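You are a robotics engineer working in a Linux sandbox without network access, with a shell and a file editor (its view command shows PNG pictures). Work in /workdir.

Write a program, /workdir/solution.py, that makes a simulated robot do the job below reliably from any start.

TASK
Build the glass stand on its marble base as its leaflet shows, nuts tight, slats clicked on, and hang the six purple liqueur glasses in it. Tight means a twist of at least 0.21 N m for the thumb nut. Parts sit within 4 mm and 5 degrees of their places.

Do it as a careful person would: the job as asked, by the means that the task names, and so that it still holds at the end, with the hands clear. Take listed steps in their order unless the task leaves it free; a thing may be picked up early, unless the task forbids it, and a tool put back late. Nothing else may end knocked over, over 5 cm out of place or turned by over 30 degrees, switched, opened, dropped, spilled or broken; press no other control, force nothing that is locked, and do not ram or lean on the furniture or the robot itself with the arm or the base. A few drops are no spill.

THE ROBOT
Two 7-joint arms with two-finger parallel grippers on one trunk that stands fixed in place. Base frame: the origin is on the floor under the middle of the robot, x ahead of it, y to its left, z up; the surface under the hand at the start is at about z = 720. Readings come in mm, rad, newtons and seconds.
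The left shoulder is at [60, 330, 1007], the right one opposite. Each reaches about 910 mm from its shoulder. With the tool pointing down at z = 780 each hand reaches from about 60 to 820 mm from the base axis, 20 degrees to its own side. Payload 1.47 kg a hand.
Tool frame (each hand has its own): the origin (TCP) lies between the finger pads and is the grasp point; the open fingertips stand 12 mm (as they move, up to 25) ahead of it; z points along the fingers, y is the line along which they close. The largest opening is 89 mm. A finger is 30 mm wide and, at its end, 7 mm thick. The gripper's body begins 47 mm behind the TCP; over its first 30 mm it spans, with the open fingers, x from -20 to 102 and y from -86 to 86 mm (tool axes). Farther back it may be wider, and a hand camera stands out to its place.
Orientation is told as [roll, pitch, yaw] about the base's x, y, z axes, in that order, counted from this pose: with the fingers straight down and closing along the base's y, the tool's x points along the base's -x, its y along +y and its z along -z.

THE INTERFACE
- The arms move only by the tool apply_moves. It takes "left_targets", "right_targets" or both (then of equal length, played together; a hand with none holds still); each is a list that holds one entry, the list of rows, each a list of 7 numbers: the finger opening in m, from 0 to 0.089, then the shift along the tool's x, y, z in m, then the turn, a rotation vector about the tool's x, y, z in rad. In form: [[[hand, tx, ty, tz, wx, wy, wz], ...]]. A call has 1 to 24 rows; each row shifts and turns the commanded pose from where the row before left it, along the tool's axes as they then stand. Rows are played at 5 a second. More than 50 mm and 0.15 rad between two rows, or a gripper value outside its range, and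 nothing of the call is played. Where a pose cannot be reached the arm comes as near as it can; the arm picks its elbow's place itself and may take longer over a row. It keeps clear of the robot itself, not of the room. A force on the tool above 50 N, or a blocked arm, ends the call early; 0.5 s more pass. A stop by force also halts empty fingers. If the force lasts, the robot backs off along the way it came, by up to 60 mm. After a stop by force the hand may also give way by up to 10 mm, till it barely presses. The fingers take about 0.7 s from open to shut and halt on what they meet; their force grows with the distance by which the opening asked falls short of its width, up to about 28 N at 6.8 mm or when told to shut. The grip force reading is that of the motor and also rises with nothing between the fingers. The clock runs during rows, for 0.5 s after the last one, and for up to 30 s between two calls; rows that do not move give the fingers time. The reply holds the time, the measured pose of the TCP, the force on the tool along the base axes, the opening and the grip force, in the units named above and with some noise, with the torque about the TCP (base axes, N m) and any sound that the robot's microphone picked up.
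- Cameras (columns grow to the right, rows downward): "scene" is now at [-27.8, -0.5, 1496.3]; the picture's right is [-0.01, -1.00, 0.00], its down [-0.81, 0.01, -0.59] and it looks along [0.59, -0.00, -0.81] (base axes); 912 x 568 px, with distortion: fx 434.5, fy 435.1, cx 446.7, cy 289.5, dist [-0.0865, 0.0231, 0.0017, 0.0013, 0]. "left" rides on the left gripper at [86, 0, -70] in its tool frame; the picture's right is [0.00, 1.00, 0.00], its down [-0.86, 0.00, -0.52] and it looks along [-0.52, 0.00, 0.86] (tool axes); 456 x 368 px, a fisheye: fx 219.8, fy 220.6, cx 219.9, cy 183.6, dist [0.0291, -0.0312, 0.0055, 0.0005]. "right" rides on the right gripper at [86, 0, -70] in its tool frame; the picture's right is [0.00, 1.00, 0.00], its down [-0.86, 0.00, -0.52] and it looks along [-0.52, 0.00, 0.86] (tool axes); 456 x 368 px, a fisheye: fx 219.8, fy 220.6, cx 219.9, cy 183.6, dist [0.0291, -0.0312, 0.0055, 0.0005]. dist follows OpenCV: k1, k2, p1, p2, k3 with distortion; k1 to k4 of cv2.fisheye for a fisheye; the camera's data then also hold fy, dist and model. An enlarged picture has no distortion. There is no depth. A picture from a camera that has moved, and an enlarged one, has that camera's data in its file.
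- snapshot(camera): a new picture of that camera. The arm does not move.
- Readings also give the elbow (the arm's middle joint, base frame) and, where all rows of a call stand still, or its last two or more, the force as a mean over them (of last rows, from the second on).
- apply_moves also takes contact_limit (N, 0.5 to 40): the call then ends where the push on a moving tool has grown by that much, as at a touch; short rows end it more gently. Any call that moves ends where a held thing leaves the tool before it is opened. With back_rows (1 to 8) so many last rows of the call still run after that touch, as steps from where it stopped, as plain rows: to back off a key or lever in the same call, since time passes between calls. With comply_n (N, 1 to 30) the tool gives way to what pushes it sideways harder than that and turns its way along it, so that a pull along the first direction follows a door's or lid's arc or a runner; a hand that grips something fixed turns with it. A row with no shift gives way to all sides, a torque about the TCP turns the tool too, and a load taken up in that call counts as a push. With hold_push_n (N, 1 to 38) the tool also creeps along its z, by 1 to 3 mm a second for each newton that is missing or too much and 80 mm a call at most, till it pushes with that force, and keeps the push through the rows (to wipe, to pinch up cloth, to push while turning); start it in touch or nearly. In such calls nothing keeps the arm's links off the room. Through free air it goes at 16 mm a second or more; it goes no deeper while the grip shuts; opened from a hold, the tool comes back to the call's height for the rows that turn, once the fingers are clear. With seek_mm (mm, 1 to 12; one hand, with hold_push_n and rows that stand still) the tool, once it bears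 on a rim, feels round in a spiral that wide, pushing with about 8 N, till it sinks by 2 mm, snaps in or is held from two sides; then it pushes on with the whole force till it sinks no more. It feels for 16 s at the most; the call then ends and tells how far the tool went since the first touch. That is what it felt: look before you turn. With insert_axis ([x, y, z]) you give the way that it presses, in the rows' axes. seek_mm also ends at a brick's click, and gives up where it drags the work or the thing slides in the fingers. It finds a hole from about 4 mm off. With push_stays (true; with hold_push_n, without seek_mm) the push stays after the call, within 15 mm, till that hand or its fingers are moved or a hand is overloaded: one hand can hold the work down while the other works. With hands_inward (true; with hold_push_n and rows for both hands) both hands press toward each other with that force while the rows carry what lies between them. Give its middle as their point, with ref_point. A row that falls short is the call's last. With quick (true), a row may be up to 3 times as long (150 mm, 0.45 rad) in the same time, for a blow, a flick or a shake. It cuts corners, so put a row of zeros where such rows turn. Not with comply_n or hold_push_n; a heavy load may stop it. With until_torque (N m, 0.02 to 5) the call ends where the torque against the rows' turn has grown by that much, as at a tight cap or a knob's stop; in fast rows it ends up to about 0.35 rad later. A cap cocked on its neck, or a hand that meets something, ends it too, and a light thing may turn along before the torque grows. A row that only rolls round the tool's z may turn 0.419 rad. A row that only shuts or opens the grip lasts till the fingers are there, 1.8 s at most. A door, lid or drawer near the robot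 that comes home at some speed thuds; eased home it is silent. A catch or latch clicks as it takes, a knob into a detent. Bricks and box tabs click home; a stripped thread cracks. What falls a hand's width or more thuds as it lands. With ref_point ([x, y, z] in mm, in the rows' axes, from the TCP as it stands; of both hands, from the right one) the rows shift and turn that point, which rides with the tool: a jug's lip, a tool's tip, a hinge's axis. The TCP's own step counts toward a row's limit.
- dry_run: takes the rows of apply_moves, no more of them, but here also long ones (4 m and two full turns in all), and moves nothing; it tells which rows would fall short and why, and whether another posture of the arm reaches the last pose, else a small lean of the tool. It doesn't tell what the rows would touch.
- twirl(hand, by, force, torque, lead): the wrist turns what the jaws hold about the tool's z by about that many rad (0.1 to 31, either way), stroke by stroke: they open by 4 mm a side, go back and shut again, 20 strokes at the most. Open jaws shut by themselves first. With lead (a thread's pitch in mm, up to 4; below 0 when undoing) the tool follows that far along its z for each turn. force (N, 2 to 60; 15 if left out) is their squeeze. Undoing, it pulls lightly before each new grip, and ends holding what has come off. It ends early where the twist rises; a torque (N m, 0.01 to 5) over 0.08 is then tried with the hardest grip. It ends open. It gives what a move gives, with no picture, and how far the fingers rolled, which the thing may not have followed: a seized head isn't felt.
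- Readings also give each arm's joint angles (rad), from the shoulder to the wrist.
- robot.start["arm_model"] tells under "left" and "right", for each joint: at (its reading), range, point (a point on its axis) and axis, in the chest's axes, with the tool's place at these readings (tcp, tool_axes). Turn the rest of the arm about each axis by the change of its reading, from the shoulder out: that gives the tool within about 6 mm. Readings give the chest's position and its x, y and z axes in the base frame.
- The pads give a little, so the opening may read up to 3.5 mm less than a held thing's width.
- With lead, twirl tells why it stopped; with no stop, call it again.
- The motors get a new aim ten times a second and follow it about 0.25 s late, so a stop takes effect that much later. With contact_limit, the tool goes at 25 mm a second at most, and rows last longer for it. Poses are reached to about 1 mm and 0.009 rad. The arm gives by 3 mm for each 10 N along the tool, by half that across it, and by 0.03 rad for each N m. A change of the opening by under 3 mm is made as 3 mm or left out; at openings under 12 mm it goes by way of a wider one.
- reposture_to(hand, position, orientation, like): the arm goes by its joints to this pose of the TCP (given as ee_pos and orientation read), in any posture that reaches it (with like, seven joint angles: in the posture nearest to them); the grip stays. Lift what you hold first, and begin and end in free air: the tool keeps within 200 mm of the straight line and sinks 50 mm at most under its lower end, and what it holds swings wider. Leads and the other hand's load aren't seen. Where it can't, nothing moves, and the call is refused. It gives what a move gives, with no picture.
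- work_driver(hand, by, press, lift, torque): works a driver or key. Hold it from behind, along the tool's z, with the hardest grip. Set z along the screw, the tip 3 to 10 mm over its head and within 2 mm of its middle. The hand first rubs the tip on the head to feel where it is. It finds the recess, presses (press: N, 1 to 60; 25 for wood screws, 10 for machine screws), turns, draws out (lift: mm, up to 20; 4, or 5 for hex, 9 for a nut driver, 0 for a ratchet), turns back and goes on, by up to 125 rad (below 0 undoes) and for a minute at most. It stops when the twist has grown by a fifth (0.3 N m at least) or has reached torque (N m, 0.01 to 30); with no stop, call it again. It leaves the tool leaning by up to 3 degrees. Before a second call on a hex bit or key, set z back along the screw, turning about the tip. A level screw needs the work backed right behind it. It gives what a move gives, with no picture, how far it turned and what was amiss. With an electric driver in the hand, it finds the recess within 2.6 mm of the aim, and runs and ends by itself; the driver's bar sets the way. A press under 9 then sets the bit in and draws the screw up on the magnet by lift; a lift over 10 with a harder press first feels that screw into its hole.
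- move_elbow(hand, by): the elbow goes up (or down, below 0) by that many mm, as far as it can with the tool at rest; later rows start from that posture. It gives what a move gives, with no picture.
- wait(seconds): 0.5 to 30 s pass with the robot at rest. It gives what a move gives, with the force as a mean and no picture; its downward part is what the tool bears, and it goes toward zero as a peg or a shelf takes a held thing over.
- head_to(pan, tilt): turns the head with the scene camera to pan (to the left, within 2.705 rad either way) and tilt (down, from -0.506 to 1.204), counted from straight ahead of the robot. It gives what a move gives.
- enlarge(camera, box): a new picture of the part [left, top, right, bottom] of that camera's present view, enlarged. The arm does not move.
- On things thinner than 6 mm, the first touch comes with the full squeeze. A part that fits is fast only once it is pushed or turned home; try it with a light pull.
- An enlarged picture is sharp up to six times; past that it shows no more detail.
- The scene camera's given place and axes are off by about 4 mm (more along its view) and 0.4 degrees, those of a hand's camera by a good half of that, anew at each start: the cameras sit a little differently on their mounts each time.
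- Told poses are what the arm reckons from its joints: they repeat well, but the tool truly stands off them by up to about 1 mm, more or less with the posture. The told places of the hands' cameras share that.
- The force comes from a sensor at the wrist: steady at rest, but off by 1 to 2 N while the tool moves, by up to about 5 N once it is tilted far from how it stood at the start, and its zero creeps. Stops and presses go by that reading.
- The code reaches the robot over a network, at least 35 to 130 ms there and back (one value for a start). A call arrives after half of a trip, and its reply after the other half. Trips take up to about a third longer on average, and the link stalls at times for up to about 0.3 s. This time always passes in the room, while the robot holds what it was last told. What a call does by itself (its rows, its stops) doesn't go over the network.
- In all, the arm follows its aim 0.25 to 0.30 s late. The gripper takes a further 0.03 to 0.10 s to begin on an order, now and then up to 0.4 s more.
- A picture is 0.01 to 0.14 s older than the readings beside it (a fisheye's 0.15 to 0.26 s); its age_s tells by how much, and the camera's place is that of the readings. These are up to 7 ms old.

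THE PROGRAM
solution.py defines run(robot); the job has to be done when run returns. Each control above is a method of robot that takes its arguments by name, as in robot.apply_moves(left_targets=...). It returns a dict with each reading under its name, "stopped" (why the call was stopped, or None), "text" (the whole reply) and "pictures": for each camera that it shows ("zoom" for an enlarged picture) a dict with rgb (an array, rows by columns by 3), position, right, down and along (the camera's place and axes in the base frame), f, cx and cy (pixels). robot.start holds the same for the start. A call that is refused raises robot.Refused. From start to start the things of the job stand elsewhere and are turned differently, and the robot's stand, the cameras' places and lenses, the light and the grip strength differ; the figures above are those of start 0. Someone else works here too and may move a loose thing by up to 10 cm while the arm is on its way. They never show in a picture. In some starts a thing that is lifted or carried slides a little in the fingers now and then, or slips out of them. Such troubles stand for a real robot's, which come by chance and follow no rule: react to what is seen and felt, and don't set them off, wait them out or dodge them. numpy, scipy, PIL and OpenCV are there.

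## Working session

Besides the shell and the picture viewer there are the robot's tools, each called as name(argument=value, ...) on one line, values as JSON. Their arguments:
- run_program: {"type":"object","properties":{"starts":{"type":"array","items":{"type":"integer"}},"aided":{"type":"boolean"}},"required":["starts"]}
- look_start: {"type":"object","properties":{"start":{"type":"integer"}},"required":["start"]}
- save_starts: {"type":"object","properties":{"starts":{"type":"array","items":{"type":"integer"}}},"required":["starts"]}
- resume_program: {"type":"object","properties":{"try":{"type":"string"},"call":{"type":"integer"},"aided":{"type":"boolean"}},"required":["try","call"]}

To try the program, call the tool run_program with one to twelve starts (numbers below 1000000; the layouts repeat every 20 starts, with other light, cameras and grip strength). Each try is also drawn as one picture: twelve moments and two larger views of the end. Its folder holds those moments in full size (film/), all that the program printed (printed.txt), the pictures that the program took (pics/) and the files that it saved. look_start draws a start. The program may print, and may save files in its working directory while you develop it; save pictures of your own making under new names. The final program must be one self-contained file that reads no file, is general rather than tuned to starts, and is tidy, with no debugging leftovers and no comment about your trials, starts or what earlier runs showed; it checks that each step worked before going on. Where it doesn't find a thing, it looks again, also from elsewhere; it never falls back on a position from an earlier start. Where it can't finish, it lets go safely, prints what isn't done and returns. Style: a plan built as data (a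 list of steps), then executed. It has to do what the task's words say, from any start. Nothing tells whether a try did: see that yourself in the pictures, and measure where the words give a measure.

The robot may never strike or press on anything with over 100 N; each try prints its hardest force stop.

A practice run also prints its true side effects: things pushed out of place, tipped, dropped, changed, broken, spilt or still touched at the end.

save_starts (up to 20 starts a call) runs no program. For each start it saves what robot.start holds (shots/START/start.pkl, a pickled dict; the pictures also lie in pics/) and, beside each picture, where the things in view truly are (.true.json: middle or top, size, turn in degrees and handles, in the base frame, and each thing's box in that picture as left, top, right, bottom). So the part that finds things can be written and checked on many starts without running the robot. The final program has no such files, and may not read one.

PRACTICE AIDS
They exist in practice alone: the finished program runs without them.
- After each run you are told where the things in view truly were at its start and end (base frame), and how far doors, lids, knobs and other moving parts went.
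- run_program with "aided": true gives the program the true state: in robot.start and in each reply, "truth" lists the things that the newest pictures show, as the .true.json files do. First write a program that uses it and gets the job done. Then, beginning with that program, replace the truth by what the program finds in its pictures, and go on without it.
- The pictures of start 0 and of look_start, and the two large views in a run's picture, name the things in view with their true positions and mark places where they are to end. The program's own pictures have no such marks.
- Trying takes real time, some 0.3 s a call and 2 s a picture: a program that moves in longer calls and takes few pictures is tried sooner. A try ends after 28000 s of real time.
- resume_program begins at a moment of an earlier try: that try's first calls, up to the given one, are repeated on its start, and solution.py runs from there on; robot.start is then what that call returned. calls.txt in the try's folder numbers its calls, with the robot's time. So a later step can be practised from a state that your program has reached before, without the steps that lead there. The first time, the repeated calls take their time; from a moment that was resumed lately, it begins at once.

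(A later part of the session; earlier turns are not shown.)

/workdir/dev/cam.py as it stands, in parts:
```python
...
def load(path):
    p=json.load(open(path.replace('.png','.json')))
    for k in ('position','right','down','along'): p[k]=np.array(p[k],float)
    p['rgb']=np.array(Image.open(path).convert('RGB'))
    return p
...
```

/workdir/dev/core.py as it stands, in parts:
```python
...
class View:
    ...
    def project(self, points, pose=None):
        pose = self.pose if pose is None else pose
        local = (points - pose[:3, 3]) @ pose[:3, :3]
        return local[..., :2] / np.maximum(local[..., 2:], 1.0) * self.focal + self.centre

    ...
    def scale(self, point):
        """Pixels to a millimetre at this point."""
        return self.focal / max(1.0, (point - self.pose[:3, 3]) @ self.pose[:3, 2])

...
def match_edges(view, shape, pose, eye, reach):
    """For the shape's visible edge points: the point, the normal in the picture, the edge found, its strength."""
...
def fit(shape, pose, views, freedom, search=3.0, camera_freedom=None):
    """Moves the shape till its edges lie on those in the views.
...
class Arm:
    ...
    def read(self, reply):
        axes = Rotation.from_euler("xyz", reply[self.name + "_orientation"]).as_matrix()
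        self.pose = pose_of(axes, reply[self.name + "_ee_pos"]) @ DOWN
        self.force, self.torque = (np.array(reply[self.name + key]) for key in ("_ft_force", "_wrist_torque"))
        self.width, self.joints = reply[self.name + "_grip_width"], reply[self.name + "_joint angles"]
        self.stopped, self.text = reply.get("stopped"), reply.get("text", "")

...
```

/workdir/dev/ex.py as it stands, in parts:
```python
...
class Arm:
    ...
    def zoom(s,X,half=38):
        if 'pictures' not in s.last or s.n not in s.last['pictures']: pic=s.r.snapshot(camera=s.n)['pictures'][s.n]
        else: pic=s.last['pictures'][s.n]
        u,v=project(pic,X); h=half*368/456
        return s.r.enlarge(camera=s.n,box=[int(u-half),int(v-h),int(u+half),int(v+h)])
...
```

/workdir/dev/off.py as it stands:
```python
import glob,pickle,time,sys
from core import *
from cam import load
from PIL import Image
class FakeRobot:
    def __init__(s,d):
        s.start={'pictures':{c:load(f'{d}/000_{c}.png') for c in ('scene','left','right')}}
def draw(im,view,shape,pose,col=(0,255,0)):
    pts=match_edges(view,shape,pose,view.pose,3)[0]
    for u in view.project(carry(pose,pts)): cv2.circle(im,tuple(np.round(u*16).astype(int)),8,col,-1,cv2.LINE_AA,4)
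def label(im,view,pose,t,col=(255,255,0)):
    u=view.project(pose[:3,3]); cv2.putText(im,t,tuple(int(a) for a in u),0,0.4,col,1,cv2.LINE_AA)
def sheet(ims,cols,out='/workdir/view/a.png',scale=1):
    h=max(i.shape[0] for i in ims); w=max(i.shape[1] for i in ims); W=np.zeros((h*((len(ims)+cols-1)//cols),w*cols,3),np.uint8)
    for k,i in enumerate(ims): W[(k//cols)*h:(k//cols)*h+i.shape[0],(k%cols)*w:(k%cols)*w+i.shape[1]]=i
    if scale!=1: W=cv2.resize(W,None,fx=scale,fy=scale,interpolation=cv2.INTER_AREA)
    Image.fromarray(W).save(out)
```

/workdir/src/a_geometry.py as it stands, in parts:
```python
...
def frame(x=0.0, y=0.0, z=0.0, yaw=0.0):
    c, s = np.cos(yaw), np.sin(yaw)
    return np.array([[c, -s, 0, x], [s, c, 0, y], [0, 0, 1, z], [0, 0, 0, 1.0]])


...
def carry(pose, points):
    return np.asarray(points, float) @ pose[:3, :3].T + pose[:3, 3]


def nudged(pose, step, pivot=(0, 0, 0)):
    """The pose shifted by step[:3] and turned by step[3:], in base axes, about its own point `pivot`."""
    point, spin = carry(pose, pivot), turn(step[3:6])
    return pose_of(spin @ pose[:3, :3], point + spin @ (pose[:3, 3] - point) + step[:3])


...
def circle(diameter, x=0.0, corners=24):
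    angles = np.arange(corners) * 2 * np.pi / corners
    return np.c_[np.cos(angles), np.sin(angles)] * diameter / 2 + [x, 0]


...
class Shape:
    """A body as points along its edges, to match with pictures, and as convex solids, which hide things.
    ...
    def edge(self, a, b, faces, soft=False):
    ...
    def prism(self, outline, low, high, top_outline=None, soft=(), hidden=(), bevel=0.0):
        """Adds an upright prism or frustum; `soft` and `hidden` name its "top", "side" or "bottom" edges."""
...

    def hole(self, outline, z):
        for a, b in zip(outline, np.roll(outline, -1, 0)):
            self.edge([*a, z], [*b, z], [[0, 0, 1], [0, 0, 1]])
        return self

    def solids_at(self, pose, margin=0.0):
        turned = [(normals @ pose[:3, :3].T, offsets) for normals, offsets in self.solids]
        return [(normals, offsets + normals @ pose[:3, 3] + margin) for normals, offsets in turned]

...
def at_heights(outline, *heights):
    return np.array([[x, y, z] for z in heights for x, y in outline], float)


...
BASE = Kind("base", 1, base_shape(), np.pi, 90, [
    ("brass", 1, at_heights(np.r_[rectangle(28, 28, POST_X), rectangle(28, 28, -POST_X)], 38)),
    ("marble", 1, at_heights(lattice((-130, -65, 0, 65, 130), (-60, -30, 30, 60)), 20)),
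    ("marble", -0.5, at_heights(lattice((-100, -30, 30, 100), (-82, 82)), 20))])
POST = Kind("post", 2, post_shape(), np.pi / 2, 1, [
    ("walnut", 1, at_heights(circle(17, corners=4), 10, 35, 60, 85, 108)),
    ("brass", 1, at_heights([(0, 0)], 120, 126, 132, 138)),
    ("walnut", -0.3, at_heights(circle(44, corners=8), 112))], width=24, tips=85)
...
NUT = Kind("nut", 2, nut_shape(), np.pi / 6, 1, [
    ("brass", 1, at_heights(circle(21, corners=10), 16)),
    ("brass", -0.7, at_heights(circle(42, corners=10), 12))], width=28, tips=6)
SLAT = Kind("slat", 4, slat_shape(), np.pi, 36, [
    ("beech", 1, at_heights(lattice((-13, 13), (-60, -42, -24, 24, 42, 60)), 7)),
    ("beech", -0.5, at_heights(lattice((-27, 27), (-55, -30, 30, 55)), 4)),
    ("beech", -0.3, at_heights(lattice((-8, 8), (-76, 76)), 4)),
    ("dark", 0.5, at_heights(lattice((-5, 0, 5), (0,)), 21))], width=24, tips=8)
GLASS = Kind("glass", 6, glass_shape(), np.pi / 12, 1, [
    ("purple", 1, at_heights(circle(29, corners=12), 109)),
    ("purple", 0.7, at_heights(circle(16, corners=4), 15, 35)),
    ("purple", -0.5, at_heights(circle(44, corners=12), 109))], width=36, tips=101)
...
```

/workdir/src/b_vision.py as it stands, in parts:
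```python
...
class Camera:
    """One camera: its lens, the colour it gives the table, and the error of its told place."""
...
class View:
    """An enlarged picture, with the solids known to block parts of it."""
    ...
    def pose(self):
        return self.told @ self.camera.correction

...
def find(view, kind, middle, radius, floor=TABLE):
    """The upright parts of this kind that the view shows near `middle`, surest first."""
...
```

```bash
cd /workdir/dev; cat > t6.py <<'EOF'
from off import *
np.set_printoptions(precision=1,suppress=True,linewidth=200)
ims=[]
for s,k in ((0,POST),(2,POST),(1,SLAT),(18,NUT),(7,NUT),(9,GLASS),(15,GLASS),(19,NUT)):
    rb=FakeRobot(f'../data/{s}'); C={n:Camera(rb,n) for n in ('scene','left','right')}
    f=sorted(glob.glob(f'../data/{s}/*zoom.png'))
    V=[View(load(x),C[n]) for x,n in zip(f,['scene']*3+['left']*2+['right']*2)]
    b=find(V[0],BASE,(520,50),300)[0]
    print(s,k.name)
    for j,v in enumerate(V):
        F=[r for r in find(v,k,b.pose[:2,3],420) if r.quality>0.55]
        print('  ',j,[(r.pose[:2,3].round().astype(int).tolist(),int(100*r.quality),r.points) for r in F])
        if j in (3,4,6) :
            im=v.rgb.copy()
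            for r in F: draw(im,v,k.shape,r.pose); label(im,v,r.pose,'%d'%(100*r.quality))
            ims.append(im)
sheet(ims,6,scale=0.7)
EOF
python t6.py
```

```text
0 post
   0 [([459, 252], 86, 318), ([625, 273], 86, 318)]
   1 [([459, 252], 90, 318), ([623, 271], 84, 318)]
   2 []
   3 [([630, 269], 94, 148), ([463, 250], 89, 318), ([414, 396], 69, 169)]
   4 [([455, 266], 100, 154), ([632, 272], 85, 318)]
   5 []
   6 []
2 post
   0 [([561, 338], 90, 318), ([429, 371], 86, 318)]
   1 [([429, 371], 86, 318), ([556, 333], 86, 318)]
   2 [([561, 339], 90, 318), ([423, 366], 81, 318)]
   3 [([548, 325], 97, 144), ([423, 358], 89, 270), ([461, 379], 66, 186), ([519, 317], 55, 195)]
   4 [([557, 327], 88, 318), ([428, 359], 86, 309), ([730, 270], 62, 70)]
   5 []
   6 [([676, 4], 81, 57)]
1 slat
   0 [([512, -98], 86, 373), ([266, -164], 78, 375), ([654, -219], 77, 370), ([365, -191], 76, 373)]
   1 [([512, -98], 80, 373)]
   2 [([512, -98], 82, 373), ([654, -219], 79, 370), ([265, -164], 76, 375), ([364, -191], 76, 373)]
   3 []
   4 []
   5 [([256, -167], 89, 331), ([499, -102], 87, 368), ([354, -193], 70, 372)]
   6 [([500, -101], 88, 364), ([355, -193], 83, 639), ([640, -220], 74, 351)]
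18 nut
   0 [([450, 281], 91, 170), ([349, 286], 86, 170), ([635, 3], 56, 163)]
   1 [([450, 281], 94, 170), ([349, 286], 93, 170)]
   2 []
   3 [([342, 264], 95, 170)]
   4 [([442, 258], 84, 170)]
   5 []
   6 []
7 nut
   0 [([306, 76], 78, 170), ([633, -50], 62, 170)]
   1 [([306, 76], 84, 170), ([632, -50], 55, 163)]
   2 [([306, 76], 81, 170)]
   3 [([305, 69], 96, 129)]
   4 []
   5 [([301, -128], 81, 170)]
   6 []
9 glass
   0 [([572, 268], 86, 313), ([631, 153], 78, 312), ([477, 145], 78, 282), ([354, 136], 77, 266), ([472, 226], 73, 285), ([389, 206], 67, 277)]
   1 [([354, 136], 76, 266), ([472, 226], 76, 285), ([477, 145], 73, 282), ([572, 268], 73, 313), ([632, 153], 72, 312), ([389, 206], 70, 277)]
   2 [([477, 145], 75, 282), ([354, 136], 75, 266), ([632, 153], 74, 312), ([469, 222], 59, 103)]
   3 [([379, 206], 88, 130), ([344, 136], 88, 96), ([466, 146], 78, 256), ([460, 226], 74, 276)]
   4 [([618, 153], 87, 132), ([464, 145], 78, 100), ([558, 268], 77, 263), ([458, 226], 71, 197), ([380, 204], 63, 92)]
   5 []
   6 []
15 glass
   0 [([453, 285], 83, 286), ([490, 158], 80, 284), ([459, 224], 77, 284), ([337, 131], 71, 263), ([378, 231], 67, 277), ([420, 141], 65, 278)]
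   1 [([490, 158], 77, 284), ([460, 224], 73, 284), ([453, 285], 71, 286), ([337, 131], 69, 263), ([379, 231], 66, 277), ([419, 141], 59, 278)]
   2 [([490, 158], 79, 284), ([460, 224], 74, 284), ([453, 285], 74, 286), ([337, 131], 70, 263), ([379, 231], 67, 277), ([419, 141], 63, 278)]
   3 [([452, 280], 73, 288), ([457, 219], 69, 281), ([336, 128], 67, 115), ([418, 138], 57, 211), ([378, 226], 56, 196)]
   4 [([489, 154], 76, 96), ([454, 278], 70, 139), ([460, 218], 63, 96)]
   5 []
   6 []
19 nut
   0 [([255, 263], 87, 170), ([565, 224], 59, 170)]
   1 [([256, 263], 84, 170)]
   2 [([256, 263], 86, 170), ([565, 224], 61, 170)]
   3 [([256, 261], 73, 160)]
   4 []
   5 []
   6 []
```

View /workdir/view/a.png

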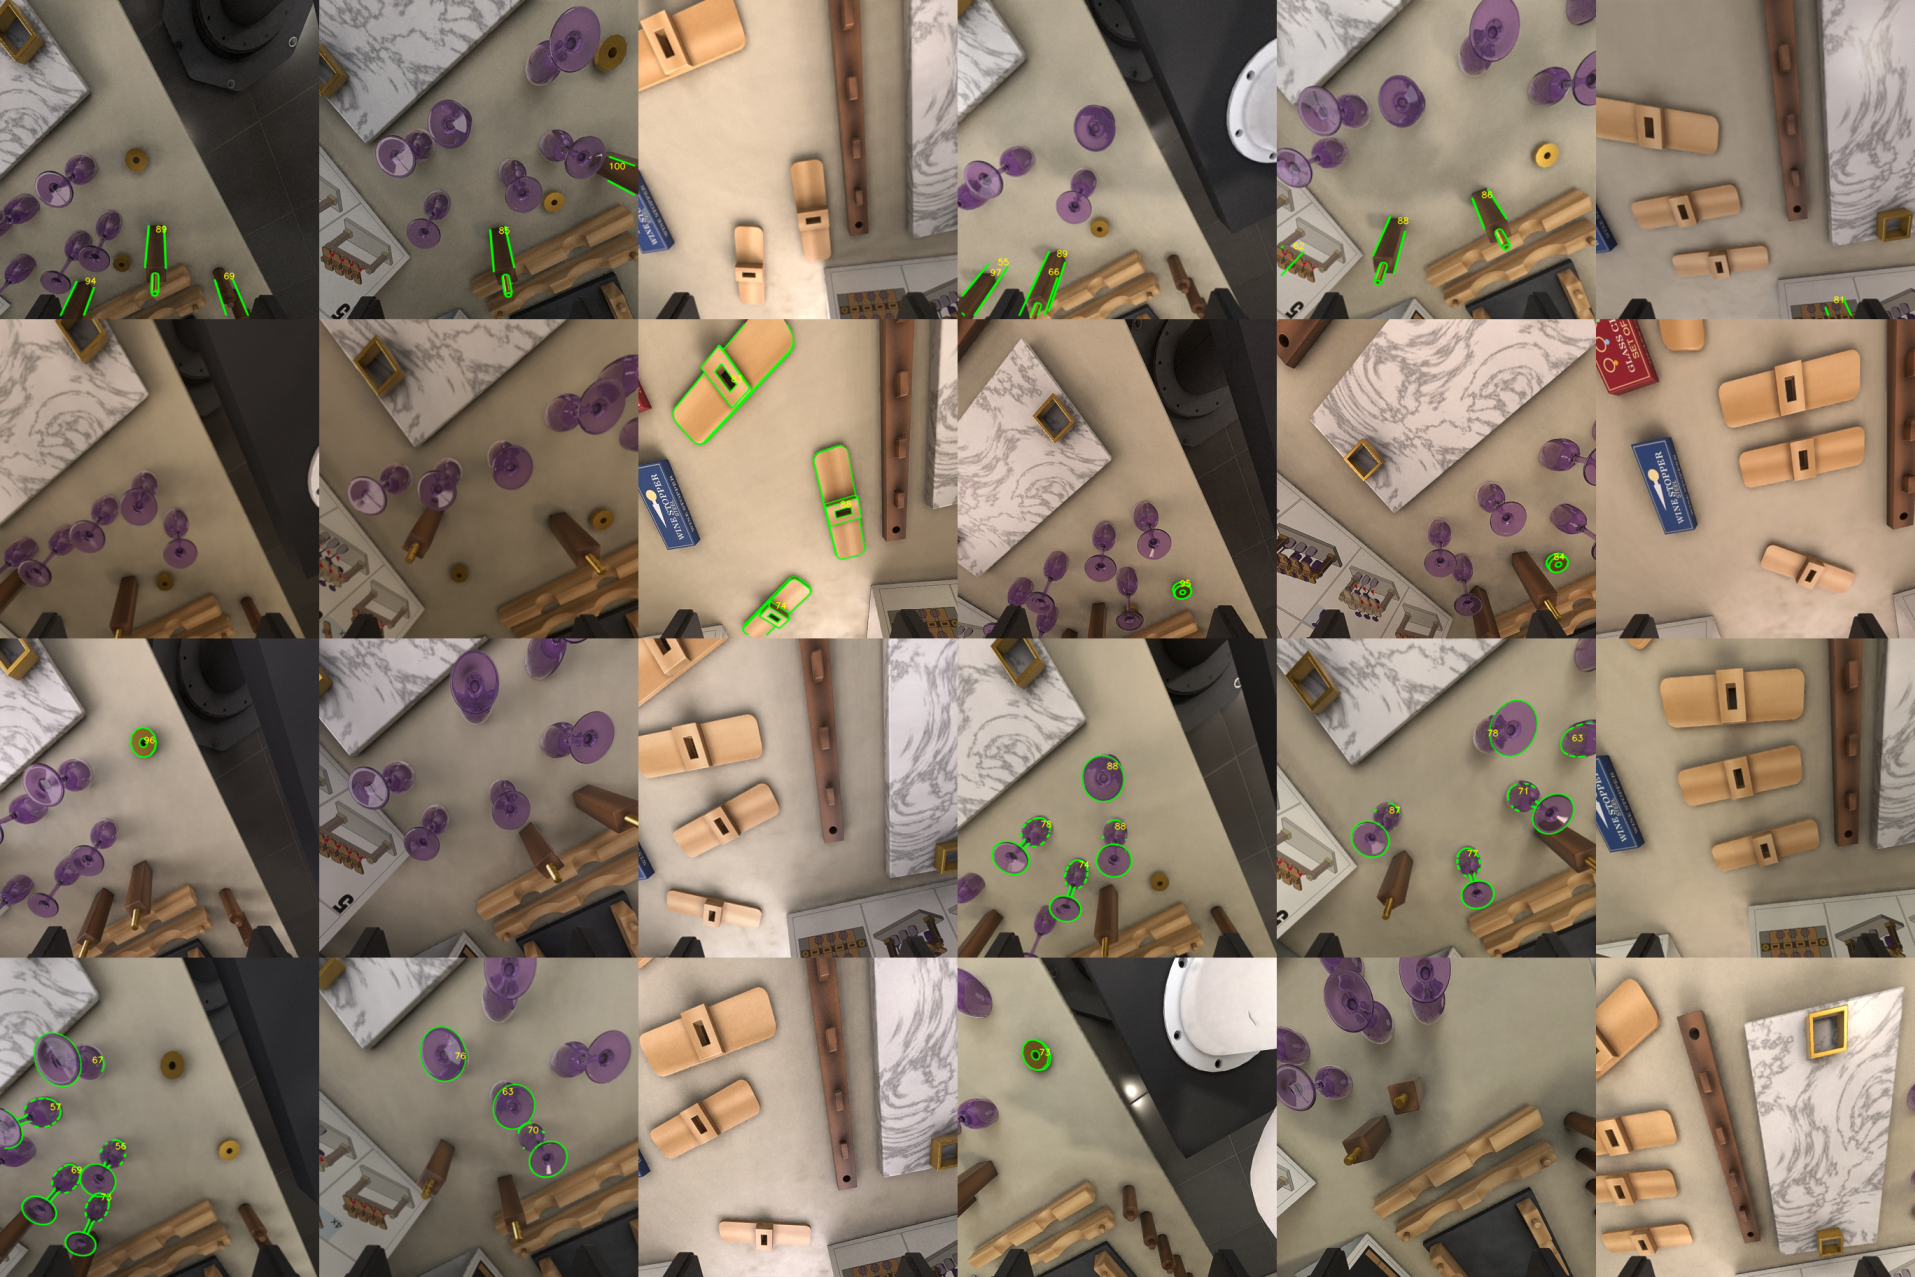

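```bash
cd /workdir; python - <<'EOF'
p='src/a_geometry.py'; s=open(p).read()
s=s.replace('''    def hole(self, outline, z):''','''    def lathe(self, profile, corners=24):
        """Adds a round body, given as (height, diameter) pairs, that shows only as an outline."""
        bands = [np.tile([0.0, 0.0, -1.0], (corners, 1))]
        for (low, under), (high, over) in zip(profile, profile[1:]):
            self.prism(circle(under, 0, corners), low, high, circle(over, 0, corners), ("side",), ("top", "bottom"))
            bands.append(self.solids[-1][0][:corners])
        for (z, diameter), below, above in zip(profile, bands, bands[1:] + [-bands[0]]):
            ring = at_heights(circle(diameter, 0, corners), z)
            for i in range(corners):
                self.edge(ring[i - 1], ring[i], [below[i - 1], above[i - 1]], True)
        return self

    def add(self, other, pose):
        axes = pose[:3, :3].T
        self.points = np.r_[self.points, carry(pose, other.points)]
        self.tangents, self.faces = np.r_[self.tangents, other.tangents @ axes], np.r_[self.faces, other.faces @ axes]
        self.soft = np.r_[self.soft, other.soft]
        self.solids += other.solids_at(pose)
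        return self

    def hole(self, outline, z):''')
open(p,'w').write(s)
EOF
cat src/*.py > dev/core.py; cd dev; cat > t7.py <<'EOF'
from off import *
from scipy.optimize import minimize
np.set_printoptions(precision=2,suppress=True,linewidth=200)
rb=FakeRobot('../runs/012_start8/pics'); C=Camera(rb,'left')
C.correction=nudged(np.eye(4),np.array([2.1,-.7,-1.2,-.0055,-.0035,-.0025]))
f=sorted(glob.glob('../runs/015_start8/pics/*zoom.png')); print(len(f))
V=[View(load(x),C) for x in f[12:15]]
poses=[frame(457.2,185.6,720),frame(457.4,185.9,745),None]
def shape(p):
    return Shape().lathe([(0,p[0]),(10,p[1]),(20,p[2]),(30,p[3]),(40,p[4]),(47,p[5]),(p[6],p[7]),(p[6]+6,p[8]),(100,p[8])]).lathe([(p[9],p[10]),(110,p[10])],48)
p0=np.array([30,33,34,33,27,18,53,8,5,107.5,35.8])
def resid(p,show=None):
    sh=shape(p); out=[]
    for v,g in zip(V[:2],poses):
        pts,n,found,st=match_edges(v,sh,g,v.pose,R)
        out.append((pts,((v.project(carry(g,pts))-found)*n).sum(1)/np.array([v.scale(q) for q in carry(g,pts)]),st))
    return out
for i in range(2):
    poses[i]=fit(Shape().lathe([(107.5,35.8),(110,35.8)],48),poses[i],[V[i]],(1,1,0,0,0,0),1).pose; print(poses[i][:3,3])
ims=[]
for v,g in zip(V[:2],poses):
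    im=cv2.resize(v.rgb,None,fx=2,fy=2,interpolation=cv2.INTER_CUBIC)
    pts=match_edges(v,shape(p0),g,v.pose,3)[0]
    for u in v.project(carry(g,pts)): cv2.circle(im,tuple(np.round((u*2+.5)*16).astype(int)),12,(0,255,0),-1,cv2.LINE_AA,4)
    ims.append(im)
sheet(ims,2)
EOF
python t7.py
```

```text
20
[457.22 185.53 720.  ]
[456.95 186.28 745.  ]
```

View /workdir/view/a.png

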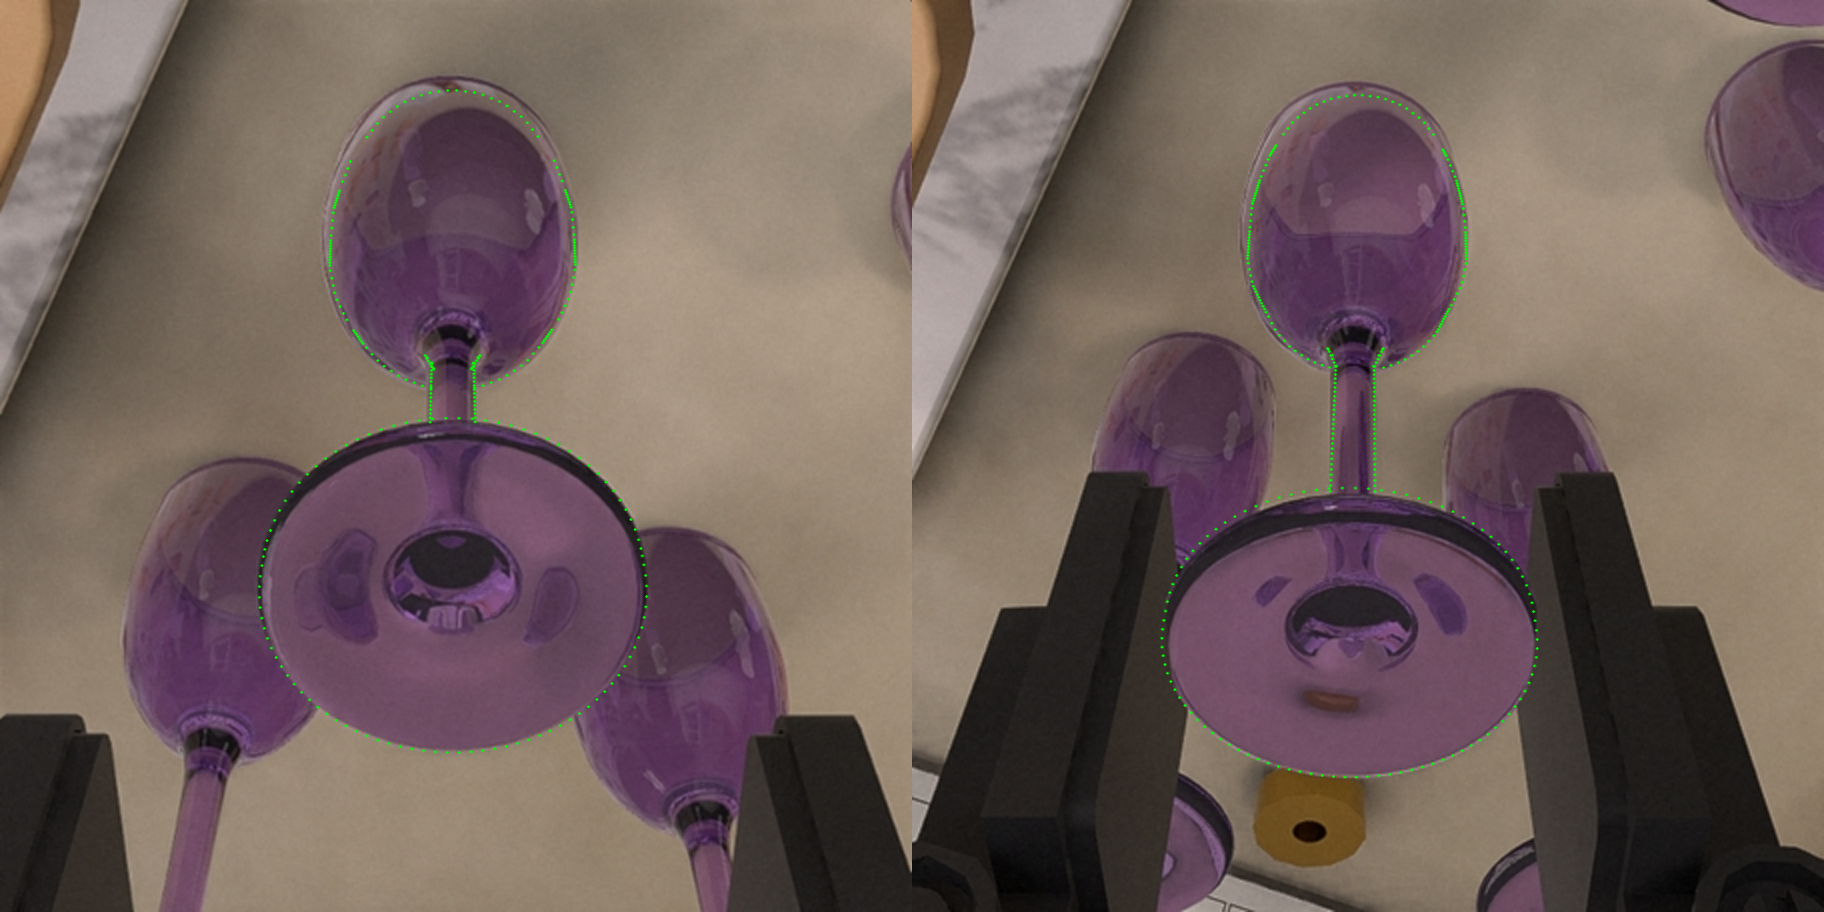

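```bash
cd /workdir && ls -la . src dev && cat src/a_geometry.py
```

```text
.:
total 88
drwxr-xr-x 11 agent agent  4096 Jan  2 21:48 .
drwxr-xr-x 22 root  root   4096 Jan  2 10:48 ..
drwxr-xr-x  2 agent agent  4096 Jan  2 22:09 __pycache__
drwxr-xr-x  2 agent agent  4096 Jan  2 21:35 data
drwxr-xr-x  4 agent agent  4096 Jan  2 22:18 dev
drwxr-xr-x  2 agent agent  4096 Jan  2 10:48 pics
drwxr-xr-x 35 agent agent  4096 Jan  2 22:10 runs
drwxr-xr-x 22 agent agent  4096 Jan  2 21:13 shots
-rw-r--r--  1 agent agent 39832 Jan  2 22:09 solution.py
drwxr-xr-x  2 agent agent  4096 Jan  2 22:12 src
drwxr-xr-x  3 agent agent  4096 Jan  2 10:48 start0
drwxr-xr-x  2 agent agent  4096 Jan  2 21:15 view

dev:
total 208
drwxr-xr-x  4 agent agent  4096 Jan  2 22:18 .
drwxr-xr-x 11 agent agent  4096 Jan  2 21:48 ..
drwxr-xr-x  2 agent agent  4096 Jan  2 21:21 __pycache__
-rwxr-xr-x  1 agent agent   268 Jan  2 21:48 build.sh
-rw-r--r--  1 agent agent  2090 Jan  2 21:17 cam.py
drwxr-xr-x  2 agent agent  4096 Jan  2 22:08 ck
-rw-r--r--  1 agent agent  1032 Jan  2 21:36 col.py
-rw-r--r--  1 agent agent 33212 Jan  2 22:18 core.py
-rw-r--r--  1 agent agent  3809 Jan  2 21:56 e1.py
-rw-r--r--  1 agent agent  2652 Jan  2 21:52 e2.py
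-rw-r--r--  1 agent agent  1033 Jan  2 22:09 e3.py
-rw-r--r--  1 agent agent  2536 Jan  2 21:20 ex.py
-rw-r--r--  1 agent agent  2045 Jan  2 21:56 hooks.py
-rw-r--r--  1 agent agent 53432 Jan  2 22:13 layouts.pkl
-rw-r--r--  1 agent agent  1205 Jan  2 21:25 m0.py
-rw-r--r--  1 agent agent  1019 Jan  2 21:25 m1.py
-rw-r--r--  1 agent agent  2178 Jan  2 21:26 m2.py
-rw-r--r--  1 agent agent  5078 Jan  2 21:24 meas.py
-rw-r--r--  1 agent agent   313 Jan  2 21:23 mlog.py
-rw-r--r--  1 agent agent   598 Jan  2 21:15 mont.py
-rw-r--r--  1 agent agent   981 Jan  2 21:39 off.py
-rw-r--r--  1 agent agent  1073 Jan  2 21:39 t1.py
-rw-r--r--  1 agent agent   993 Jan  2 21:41 t2.py
-rw-r--r--  1 agent agent  1323 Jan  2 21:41 t3.py
-rw-r--r--  1 agent agent   753 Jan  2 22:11 t4.py
-rw-r--r--  1 agent agent  1412 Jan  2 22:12 t5.py
-rw-r--r--  1 agent agent   848 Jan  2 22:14 t6.py
-rw-r--r--  1 agent agent  1363 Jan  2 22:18 t7.py
-rw-r--r--  1 agent agent   641 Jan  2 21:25 x1.pkl
-rw-r--r--  1 agent agent  1878 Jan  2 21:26 x2.pkl

src:
total 48
drwxr-xr-x  2 agent agent  4096 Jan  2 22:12 .
drwxr-xr-x 11 agent agent  4096 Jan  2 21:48 ..
-rw-r--r--  1 agent agent 13872 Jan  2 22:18 a_geometry.py
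-rw-r--r--  1 agent agent 13726 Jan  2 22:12 b_vision.py
-rw-r--r--  1 agent agent  5614 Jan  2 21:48 c_arm.py
"""Builds the glass stand on its marble base and hangs the six liqueur glasses in it.

Lengths are in mm and angles in rad. A pose is a 4 x 4 matrix in the robot's base frame. A part's own frame
has its origin in the middle of its underside; the stand's frame lies on the table, with x along the beam.
"""
from dataclasses import dataclass, field
from functools import cached_property

import cv2
import numpy as np
from scipy.ndimage import gaussian_filter1d, maximum_filter
from scipy.spatial.transform import Rotation

# The kit, and where the leaflet puts its parts in the stand's frame.
TABLE = 720.0
SLAB_SIZE, SLAB_TOP, SOCKET_TOP = (281.0, 140.0), 20.0, 40.0
POST_X, POST_LENGTH, STUD_LENGTH = 118.0, 112.0, 31.0
BEAM_HEIGHT, TENON_HEIGHT, TENON_X = 18.0, 14.0, (78.0, 26.0, -26.0, -78.0)
NUT_HEIGHT, THREAD_PITCH = 16.0, 1.25
SLAT_LENGTH, SLAT_PLATE, SLAT_HEIGHT = 136.0, 7.0, 21.0
GLASS_HEIGHT, GLASS_X, GLASS_Y = 110.0, (52.0, 0.0, -52.0), 48.0
POST_TOP = SLAB_TOP + POST_LENGTH
STUD_TOP = POST_TOP + STUD_LENGTH
BEAM_TOP = POST_TOP + BEAM_HEIGHT


class Trouble(Exception):
    """A step did not work out."""


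# ---------------------------------------------------------------------------------------------- poses

def frame(x=0.0, y=0.0, z=0.0, yaw=0.0):
    c, s = np.cos(yaw), np.sin(yaw)
    return np.array([[c, -s, 0, x], [s, c, 0, y], [0, 0, 1, z], [0, 0, 0, 1.0]])


def pose_of(axes, position):
    pose = np.eye(4)
    pose[:3, :3], pose[:3, 3] = axes, position
    return pose


def turn(vector):
    return Rotation.from_rotvec(vector).as_matrix()


def turn_between(a, b):
    """The rotation vector, in base axes, that takes pose a's axes to pose b's."""
    return Rotation.from_matrix(b[:3, :3] @ a[:3, :3].T).as_rotvec()


def inverse(pose):
    return np.linalg.inv(pose)


def carry(pose, points):
    return np.asarray(points, float) @ pose[:3, :3].T + pose[:3, 3]


def nudged(pose, step, pivot=(0, 0, 0)):
    """The pose shifted by step[:3] and turned by step[3:], in base axes, about its own point `pivot`."""
    point, spin = carry(pose, pivot), turn(step[3:6])
    return pose_of(spin @ pose[:3, :3], point + spin @ (pose[:3, 3] - point) + step[:3])


def shifted(pose, x=0.0, y=0.0, z=0.0):
    return frame(x, y, z) @ pose


def heading(pose):
    """The yaw of a part or of a tool, read from its y axis."""
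    return np.arctan2(-pose[0, 1], pose[1, 1])


def lean(pose):
    return np.arccos(min(1.0, abs(pose[2, 2])))


def wrap(angle, period=2 * np.pi):
    return (angle + period / 2) % period - period / 2


def apart(a, b):
    return np.linalg.norm(a[:2, 3] - b[:2, 3])


def ramp(value, zero, one):
    return np.clip((value - zero) / (one - zero), 0, 1)


# --------------------------------------------------------------------------------------------- shapes

def rectangle(length, width, x=0.0, y=0.0):
    return np.array([[1, -1], [1, 1], [-1, 1], [-1, -1]]) * [length / 2, width / 2] + [x, y]


def circle(diameter, x=0.0, corners=24):
    angles = np.arange(corners) * 2 * np.pi / corners
    return np.c_[np.cos(angles), np.sin(angles)] * diameter / 2 + [x, 0]


def chamfered(length, width, cut):
    corners = zip(rectangle(length, width - 2 * cut), rectangle(length - 2 * cut, width), (-1, 1, -1, 1))
    return np.array([point for *pair, order in corners for point in pair[::order]])


def rounded(length, width, radius):
    arcs = circle(2 * radius, corners=16)[np.arange(17) % 16]
    middles = rectangle(length - 2 * radius, width - 2 * radius)[[1, 2, 3, 0]]
    return np.vstack([middle + arcs[4 * i:4 * i + 5] for i, middle in enumerate(middles)])


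class Shape:
    """A body as points along its edges, to match with pictures, and as convex solids, which hide things.

    Each point has the normals of the two faces that meet there. A soft edge shows only as an outline.
    """

    def __init__(self):
        self.points, self.tangents, self.faces = np.zeros((0, 3)), np.zeros((0, 3)), np.zeros((0, 2, 3))
        self.soft, self.solids = np.zeros(0, bool), []

    def edge(self, a, b, faces, soft=False):
        a, b = np.array(a, float), np.array(b, float)
        length = np.linalg.norm(b - a)
        count = max(1, int(length))
        self.points = np.r_[self.points, a + np.outer((np.arange(count) + 0.5) / count, b - a)]
        self.tangents = np.r_[self.tangents, [(b - a) / length] * count]
        self.faces = np.r_[self.faces, [faces] * count]
        self.soft = np.r_[self.soft, [soft] * count]

    def prism(self, outline, low, high, top_outline=None, soft=(), hidden=(), bevel=0.0):
        """Adds an upright prism or frustum; `soft` and `hidden` name its "top", "side" or "bottom" edges."""
        under = np.c_[outline, np.full(len(outline), low)]
        over = np.c_[outline if top_outline is None else top_outline, np.full(len(outline), high)]
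        normals = np.cross(np.roll(under, -1, 0) - under, over - under)
        normals /= np.linalg.norm(normals, axis=1, keepdims=True)
        for i in range(len(outline)):
            edges = {"top": (over[i - 1], over[i], [[0, 0, 1], normals[i - 1]]),
                     "side": (under[i], over[i], [normals[i], normals[i - 1]]),
                     "bottom": (under[i - 1], under[i], [[0, 0, -1], normals[i - 1]])}
            for name, (a, b, faces) in edges.items():
                inwards = np.sum(faces, axis=0) * bevel / 2 * (name != "side")
                if name not in hidden:
                    self.edge(a - inwards, b - inwards, faces, name in soft)
        self.solids.append((np.r_[normals, [[0, 0, 1], [0, 0, -1]]], np.r_[(normals * under).sum(1), high, -low]))
        return self

    def lathe(self, profile, corners=24):
        """Adds a round body, given as (height, diameter) pairs, that shows only as an outline."""
        bands = [np.tile([0.0, 0.0, -1.0], (corners, 1))]
        for (low, under), (high, over) in zip(profile, profile[1:]):
            self.prism(circle(under, 0, corners), low, high, circle(over, 0, corners), ("side",), ("top", "bottom"))
            bands.append(self.solids[-1][0][:corners])
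        for (z, diameter), below, above in zip(profile, bands, bands[1:] + [-bands[0]]):
            ring = at_heights(circle(diameter, 0, corners), z)
            for i in range(corners):
                self.edge(ring[i - 1], ring[i], [below[i - 1], above[i - 1]], True)
        return self

    def add(self, other, pose):
        axes = pose[:3, :3].T
        self.points = np.r_[self.points, carry(pose, other.points)]
        self.tangents, self.faces = np.r_[self.tangents, other.tangents @ axes], np.r_[self.faces, other.faces @ axes]
        self.soft = np.r_[self.soft, other.soft]
        self.solids += other.solids_at(pose)
        return self

    def hole(self, outline, z):
        for a, b in zip(outline, np.roll(outline, -1, 0)):
            self.edge([*a, z], [*b, z], [[0, 0, 1], [0, 0, 1]])
        return self

    def solids_at(self, pose, margin=0.0):
        turned = [(normals @ pose[:3, :3].T, offsets) for normals, offsets in self.solids]
        return [(normals, offsets + normals @ pose[:3, 3] + margin) for normals, offsets in turned]

    @cached_property
    def cloud(self):
        """The edge points thinned to one in each 4 mm cube, for clearance checks."""
        return self.points[np.unique(np.round(self.points / 4), axis=0, return_index=True)[1]]

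    @cached_property
    def middle(self):
        return (self.points.min(0) + self.points.max(0)) / 2


def add_socket(shape, x):
    return shape.prism(rectangle(31.6, 31.6, x), SLAB_TOP, SOCKET_TOP).hole(rectangle(25.4, 25.4, x), SOCKET_TOP)


def base_shape():
    shape = Shape().prism(rectangle(*SLAB_SIZE), 2, SLAB_TOP, hidden=("bottom", "side"))
    return add_socket(add_socket(shape, POST_X), -POST_X)


def add_stud(shape, low, high):
    shape.prism(circle(7.8), low, high - 1.5, soft=("side",), hidden=("top",))
    return shape.prism(circle(7.8), high - 1.5, high, circle(5.8), hidden=("side", "bottom"))


def post_shape():
    shape = Shape().prism(chamfered(24.0, 24.0, 1.2), 0, POST_LENGTH, soft=("side",), bevel=1.2)
    return add_stud(shape, POST_LENGTH, POST_LENGTH + STUD_LENGTH)


def beam_shape():
    shape = Shape().prism(rectangle(266.0, 23.7), 0, BEAM_HEIGHT)
    for x in TENON_X:
        shape.prism(rectangle(16.6, 7.4, x), BEAM_HEIGHT, BEAM_HEIGHT + TENON_HEIGHT)
    return shape.hole(circle(9.55, POST_X), BEAM_HEIGHT).hole(circle(9.55, -POST_X), BEAM_HEIGHT)


def nut_shape():
    return Shape().prism(circle(29.1, corners=12), 6, NUT_HEIGHT, soft=("side",)).hole(circle(8.6), NUT_HEIGHT)


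def slat_shape():
    shape = Shape().prism(rounded(38.0, SLAT_LENGTH, 8.8), 0, SLAT_PLATE, soft=("side",))
    return shape.prism(rectangle(38.0, 23.7), SLAT_PLATE, SLAT_HEIGHT).hole(rectangle(18.9, 8.9), SLAT_HEIGHT)


def glass_shape():
    shape = Shape().prism(circle(36.0, corners=48), 108, GLASS_HEIGHT, soft=("top", "side", "bottom"))
    profile = [(0, 27), (10, 30.5), (22, 32), (35, 30), (46, 22), (55, 8), (62, 5), (100, 5)]
    for (low, under), (high, over) in zip(profile, profile[1:]):
        shape.prism(circle(under), low, high, circle(over), soft=("side", "bottom"),
                    hidden=("top", "bottom") if low else ("top",))
    return shape


def at_heights(outline, *heights):
    return np.array([[x, y, z] for z in heights for x, y in outline], float)


def lattice(xs, ys):
    return [(x, y) for x in xs for y in ys]


@dataclass(eq=False)
class Kind:
    """A kind of part: its shape, how it is spotted and how it is held."""
    name: str
    count: int
    shape: Shape
    period: float          # the yaw after which it looks the same
    yaws: int              # so many yaws are tried within that period
    probes: list           # (colour, weight, points); a negative weight means "not this colour"
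    width: float = 0.0     # between the fingers
    tips: float = 0.0      # the height of the fingertips on it

    @property
    def height(self):
        return self.shape.points[:, 2].max()

    @property
    def radius(self):
        return np.linalg.norm(self.shape.cloud[:, :2], axis=1).max()


BASE = Kind("base", 1, base_shape(), np.pi, 90, [
    ("brass", 1, at_heights(np.r_[rectangle(28, 28, POST_X), rectangle(28, 28, -POST_X)], 38)),
    ("marble", 1, at_heights(lattice((-130, -65, 0, 65, 130), (-60, -30, 30, 60)), 20)),
    ("marble", -0.5, at_heights(lattice((-100, -30, 30, 100), (-82, 82)), 20))])
POST = Kind("post", 2, post_shape(), np.pi / 2, 1, [
    ("walnut", 1, at_heights(circle(17, corners=4), 10, 35, 60, 85, 108)),
    ("brass", 1, at_heights([(0, 0)], 120, 126, 132, 138)),
    ("walnut", -0.3, at_heights(circle(44, corners=8), 112))], width=24, tips=85)
BEAM = Kind("beam", 1, beam_shape(), np.pi, 120, [
    ("walnut", 1, at_heights(lattice(np.linspace(-128, 128, 9), (-7, 7)), 18)),
    ("walnut", -0.5, at_heights(lattice((-125, -60, 0, 60, 125), (-22, 22)), 10)),
    ("walnut", -0.3, at_heights(lattice((-142, 142), (0,)), 10)),
    ("dark", 0.3, at_heights(lattice((-POST_X, POST_X), (0,)), 18))], width=24, tips=4)
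NUT = Kind("nut", 2, nut_shape(), np.pi / 6, 1, [
    ("brass", 1, at_heights(circle(21, corners=10), 16)),
    ("brass", -0.7, at_heights(circle(42, corners=10), 12))], width=28, tips=6)
SLAT = Kind("slat", 4, slat_shape(), np.pi, 36, [
    ("beech", 1, at_heights(lattice((-13, 13), (-60, -42, -24, 24, 42, 60)), 7)),
    ("beech", -0.5, at_heights(lattice((-27, 27), (-55, -30, 30, 55)), 4)),
    ("beech", -0.3, at_heights(lattice((-8, 8), (-76, 76)), 4)),
    ("dark", 0.5, at_heights(lattice((-5, 0, 5), (0,)), 21))], width=24, tips=8)
GLASS = Kind("glass", 6, glass_shape(), np.pi / 12, 1, [
    ("purple", 1, at_heights(circle(29, corners=12), 109)),
    ("purple", 0.7, at_heights(circle(16, corners=4), 15, 35)),
    ("purple", -0.5, at_heights(circle(44, corners=12), 109))], width=36, tips=101)
PARTS = (POST, BEAM, NUT, SLAT, GLASS)


def fingertip(opening):
    """How far the fingertips stand ahead of the TCP at this opening."""
    return float(np.interp(opening, (0, 12, 24, 36, 50, 70, 89), (24, 24.9, 24.8, 24.2, 22.8, 18.5, 12)))


def hand_boxes(opening):
    """The gripper as boxes (low corner, high corner) in the tool frame; each reaches back to the wrist."""
    tip, half = fingertip(opening), opening / 2
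    knuckle = np.interp(opening, (0, 24, 44, 89), (52, 63, 72, 87))
    boxes = [((-32, -54, -250), (32, 54, -46)), ((-40, -54, -250), (40, 54, -80)),
             ((-62, -25, -250), (0, 25, -83)), ((0, -16, -250), (105, 16, -64))]
    for low, high, depth, wide in ((half, half + 7, tip, 15), (half, half + 13, tip - 10, 15),
                                   (half, half + 20, tip - 38, 19), (half, half + 34, tip - 50, 19),
                                   (half, knuckle, tip - 60, 9)):
        boxes += [((-wide, low, -250), (wide, high, depth)), ((-wide, -high, -250), (wide, -low, depth))]
    return np.array(boxes, float)


def box_solid(pose, low, high):
    normals = np.r_[pose[:3, :3].T, -pose[:3, :3].T]
    return normals, np.r_[high, -np.asarray(low)] + normals @ pose[:3, 3]


def gap(points, solids):
    """About how far the points keep from the convex solids; below 0 where one is inside."""
    if not len(points):
        return np.inf
    return min(((points @ normals.T - offsets).max(1).min() for normals, offsets in solids), default=np.inf)


def behind(points, eye, solids):
    """Which points have one of the convex solids between themselves and the eye."""
    hidden, rays = np.zeros(len(points), bool), eye - points
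    for normals, offsets in solids:
        rate = rays @ normals.T
        cross = (offsets - points @ normals.T) / np.where(np.abs(rate) < 1e-9, 1e-9, rate)
        hidden |= np.where(rate < 0, cross, 0).max(1) < np.where(rate < 0, 1, cross).min(1)
    return hidden
```

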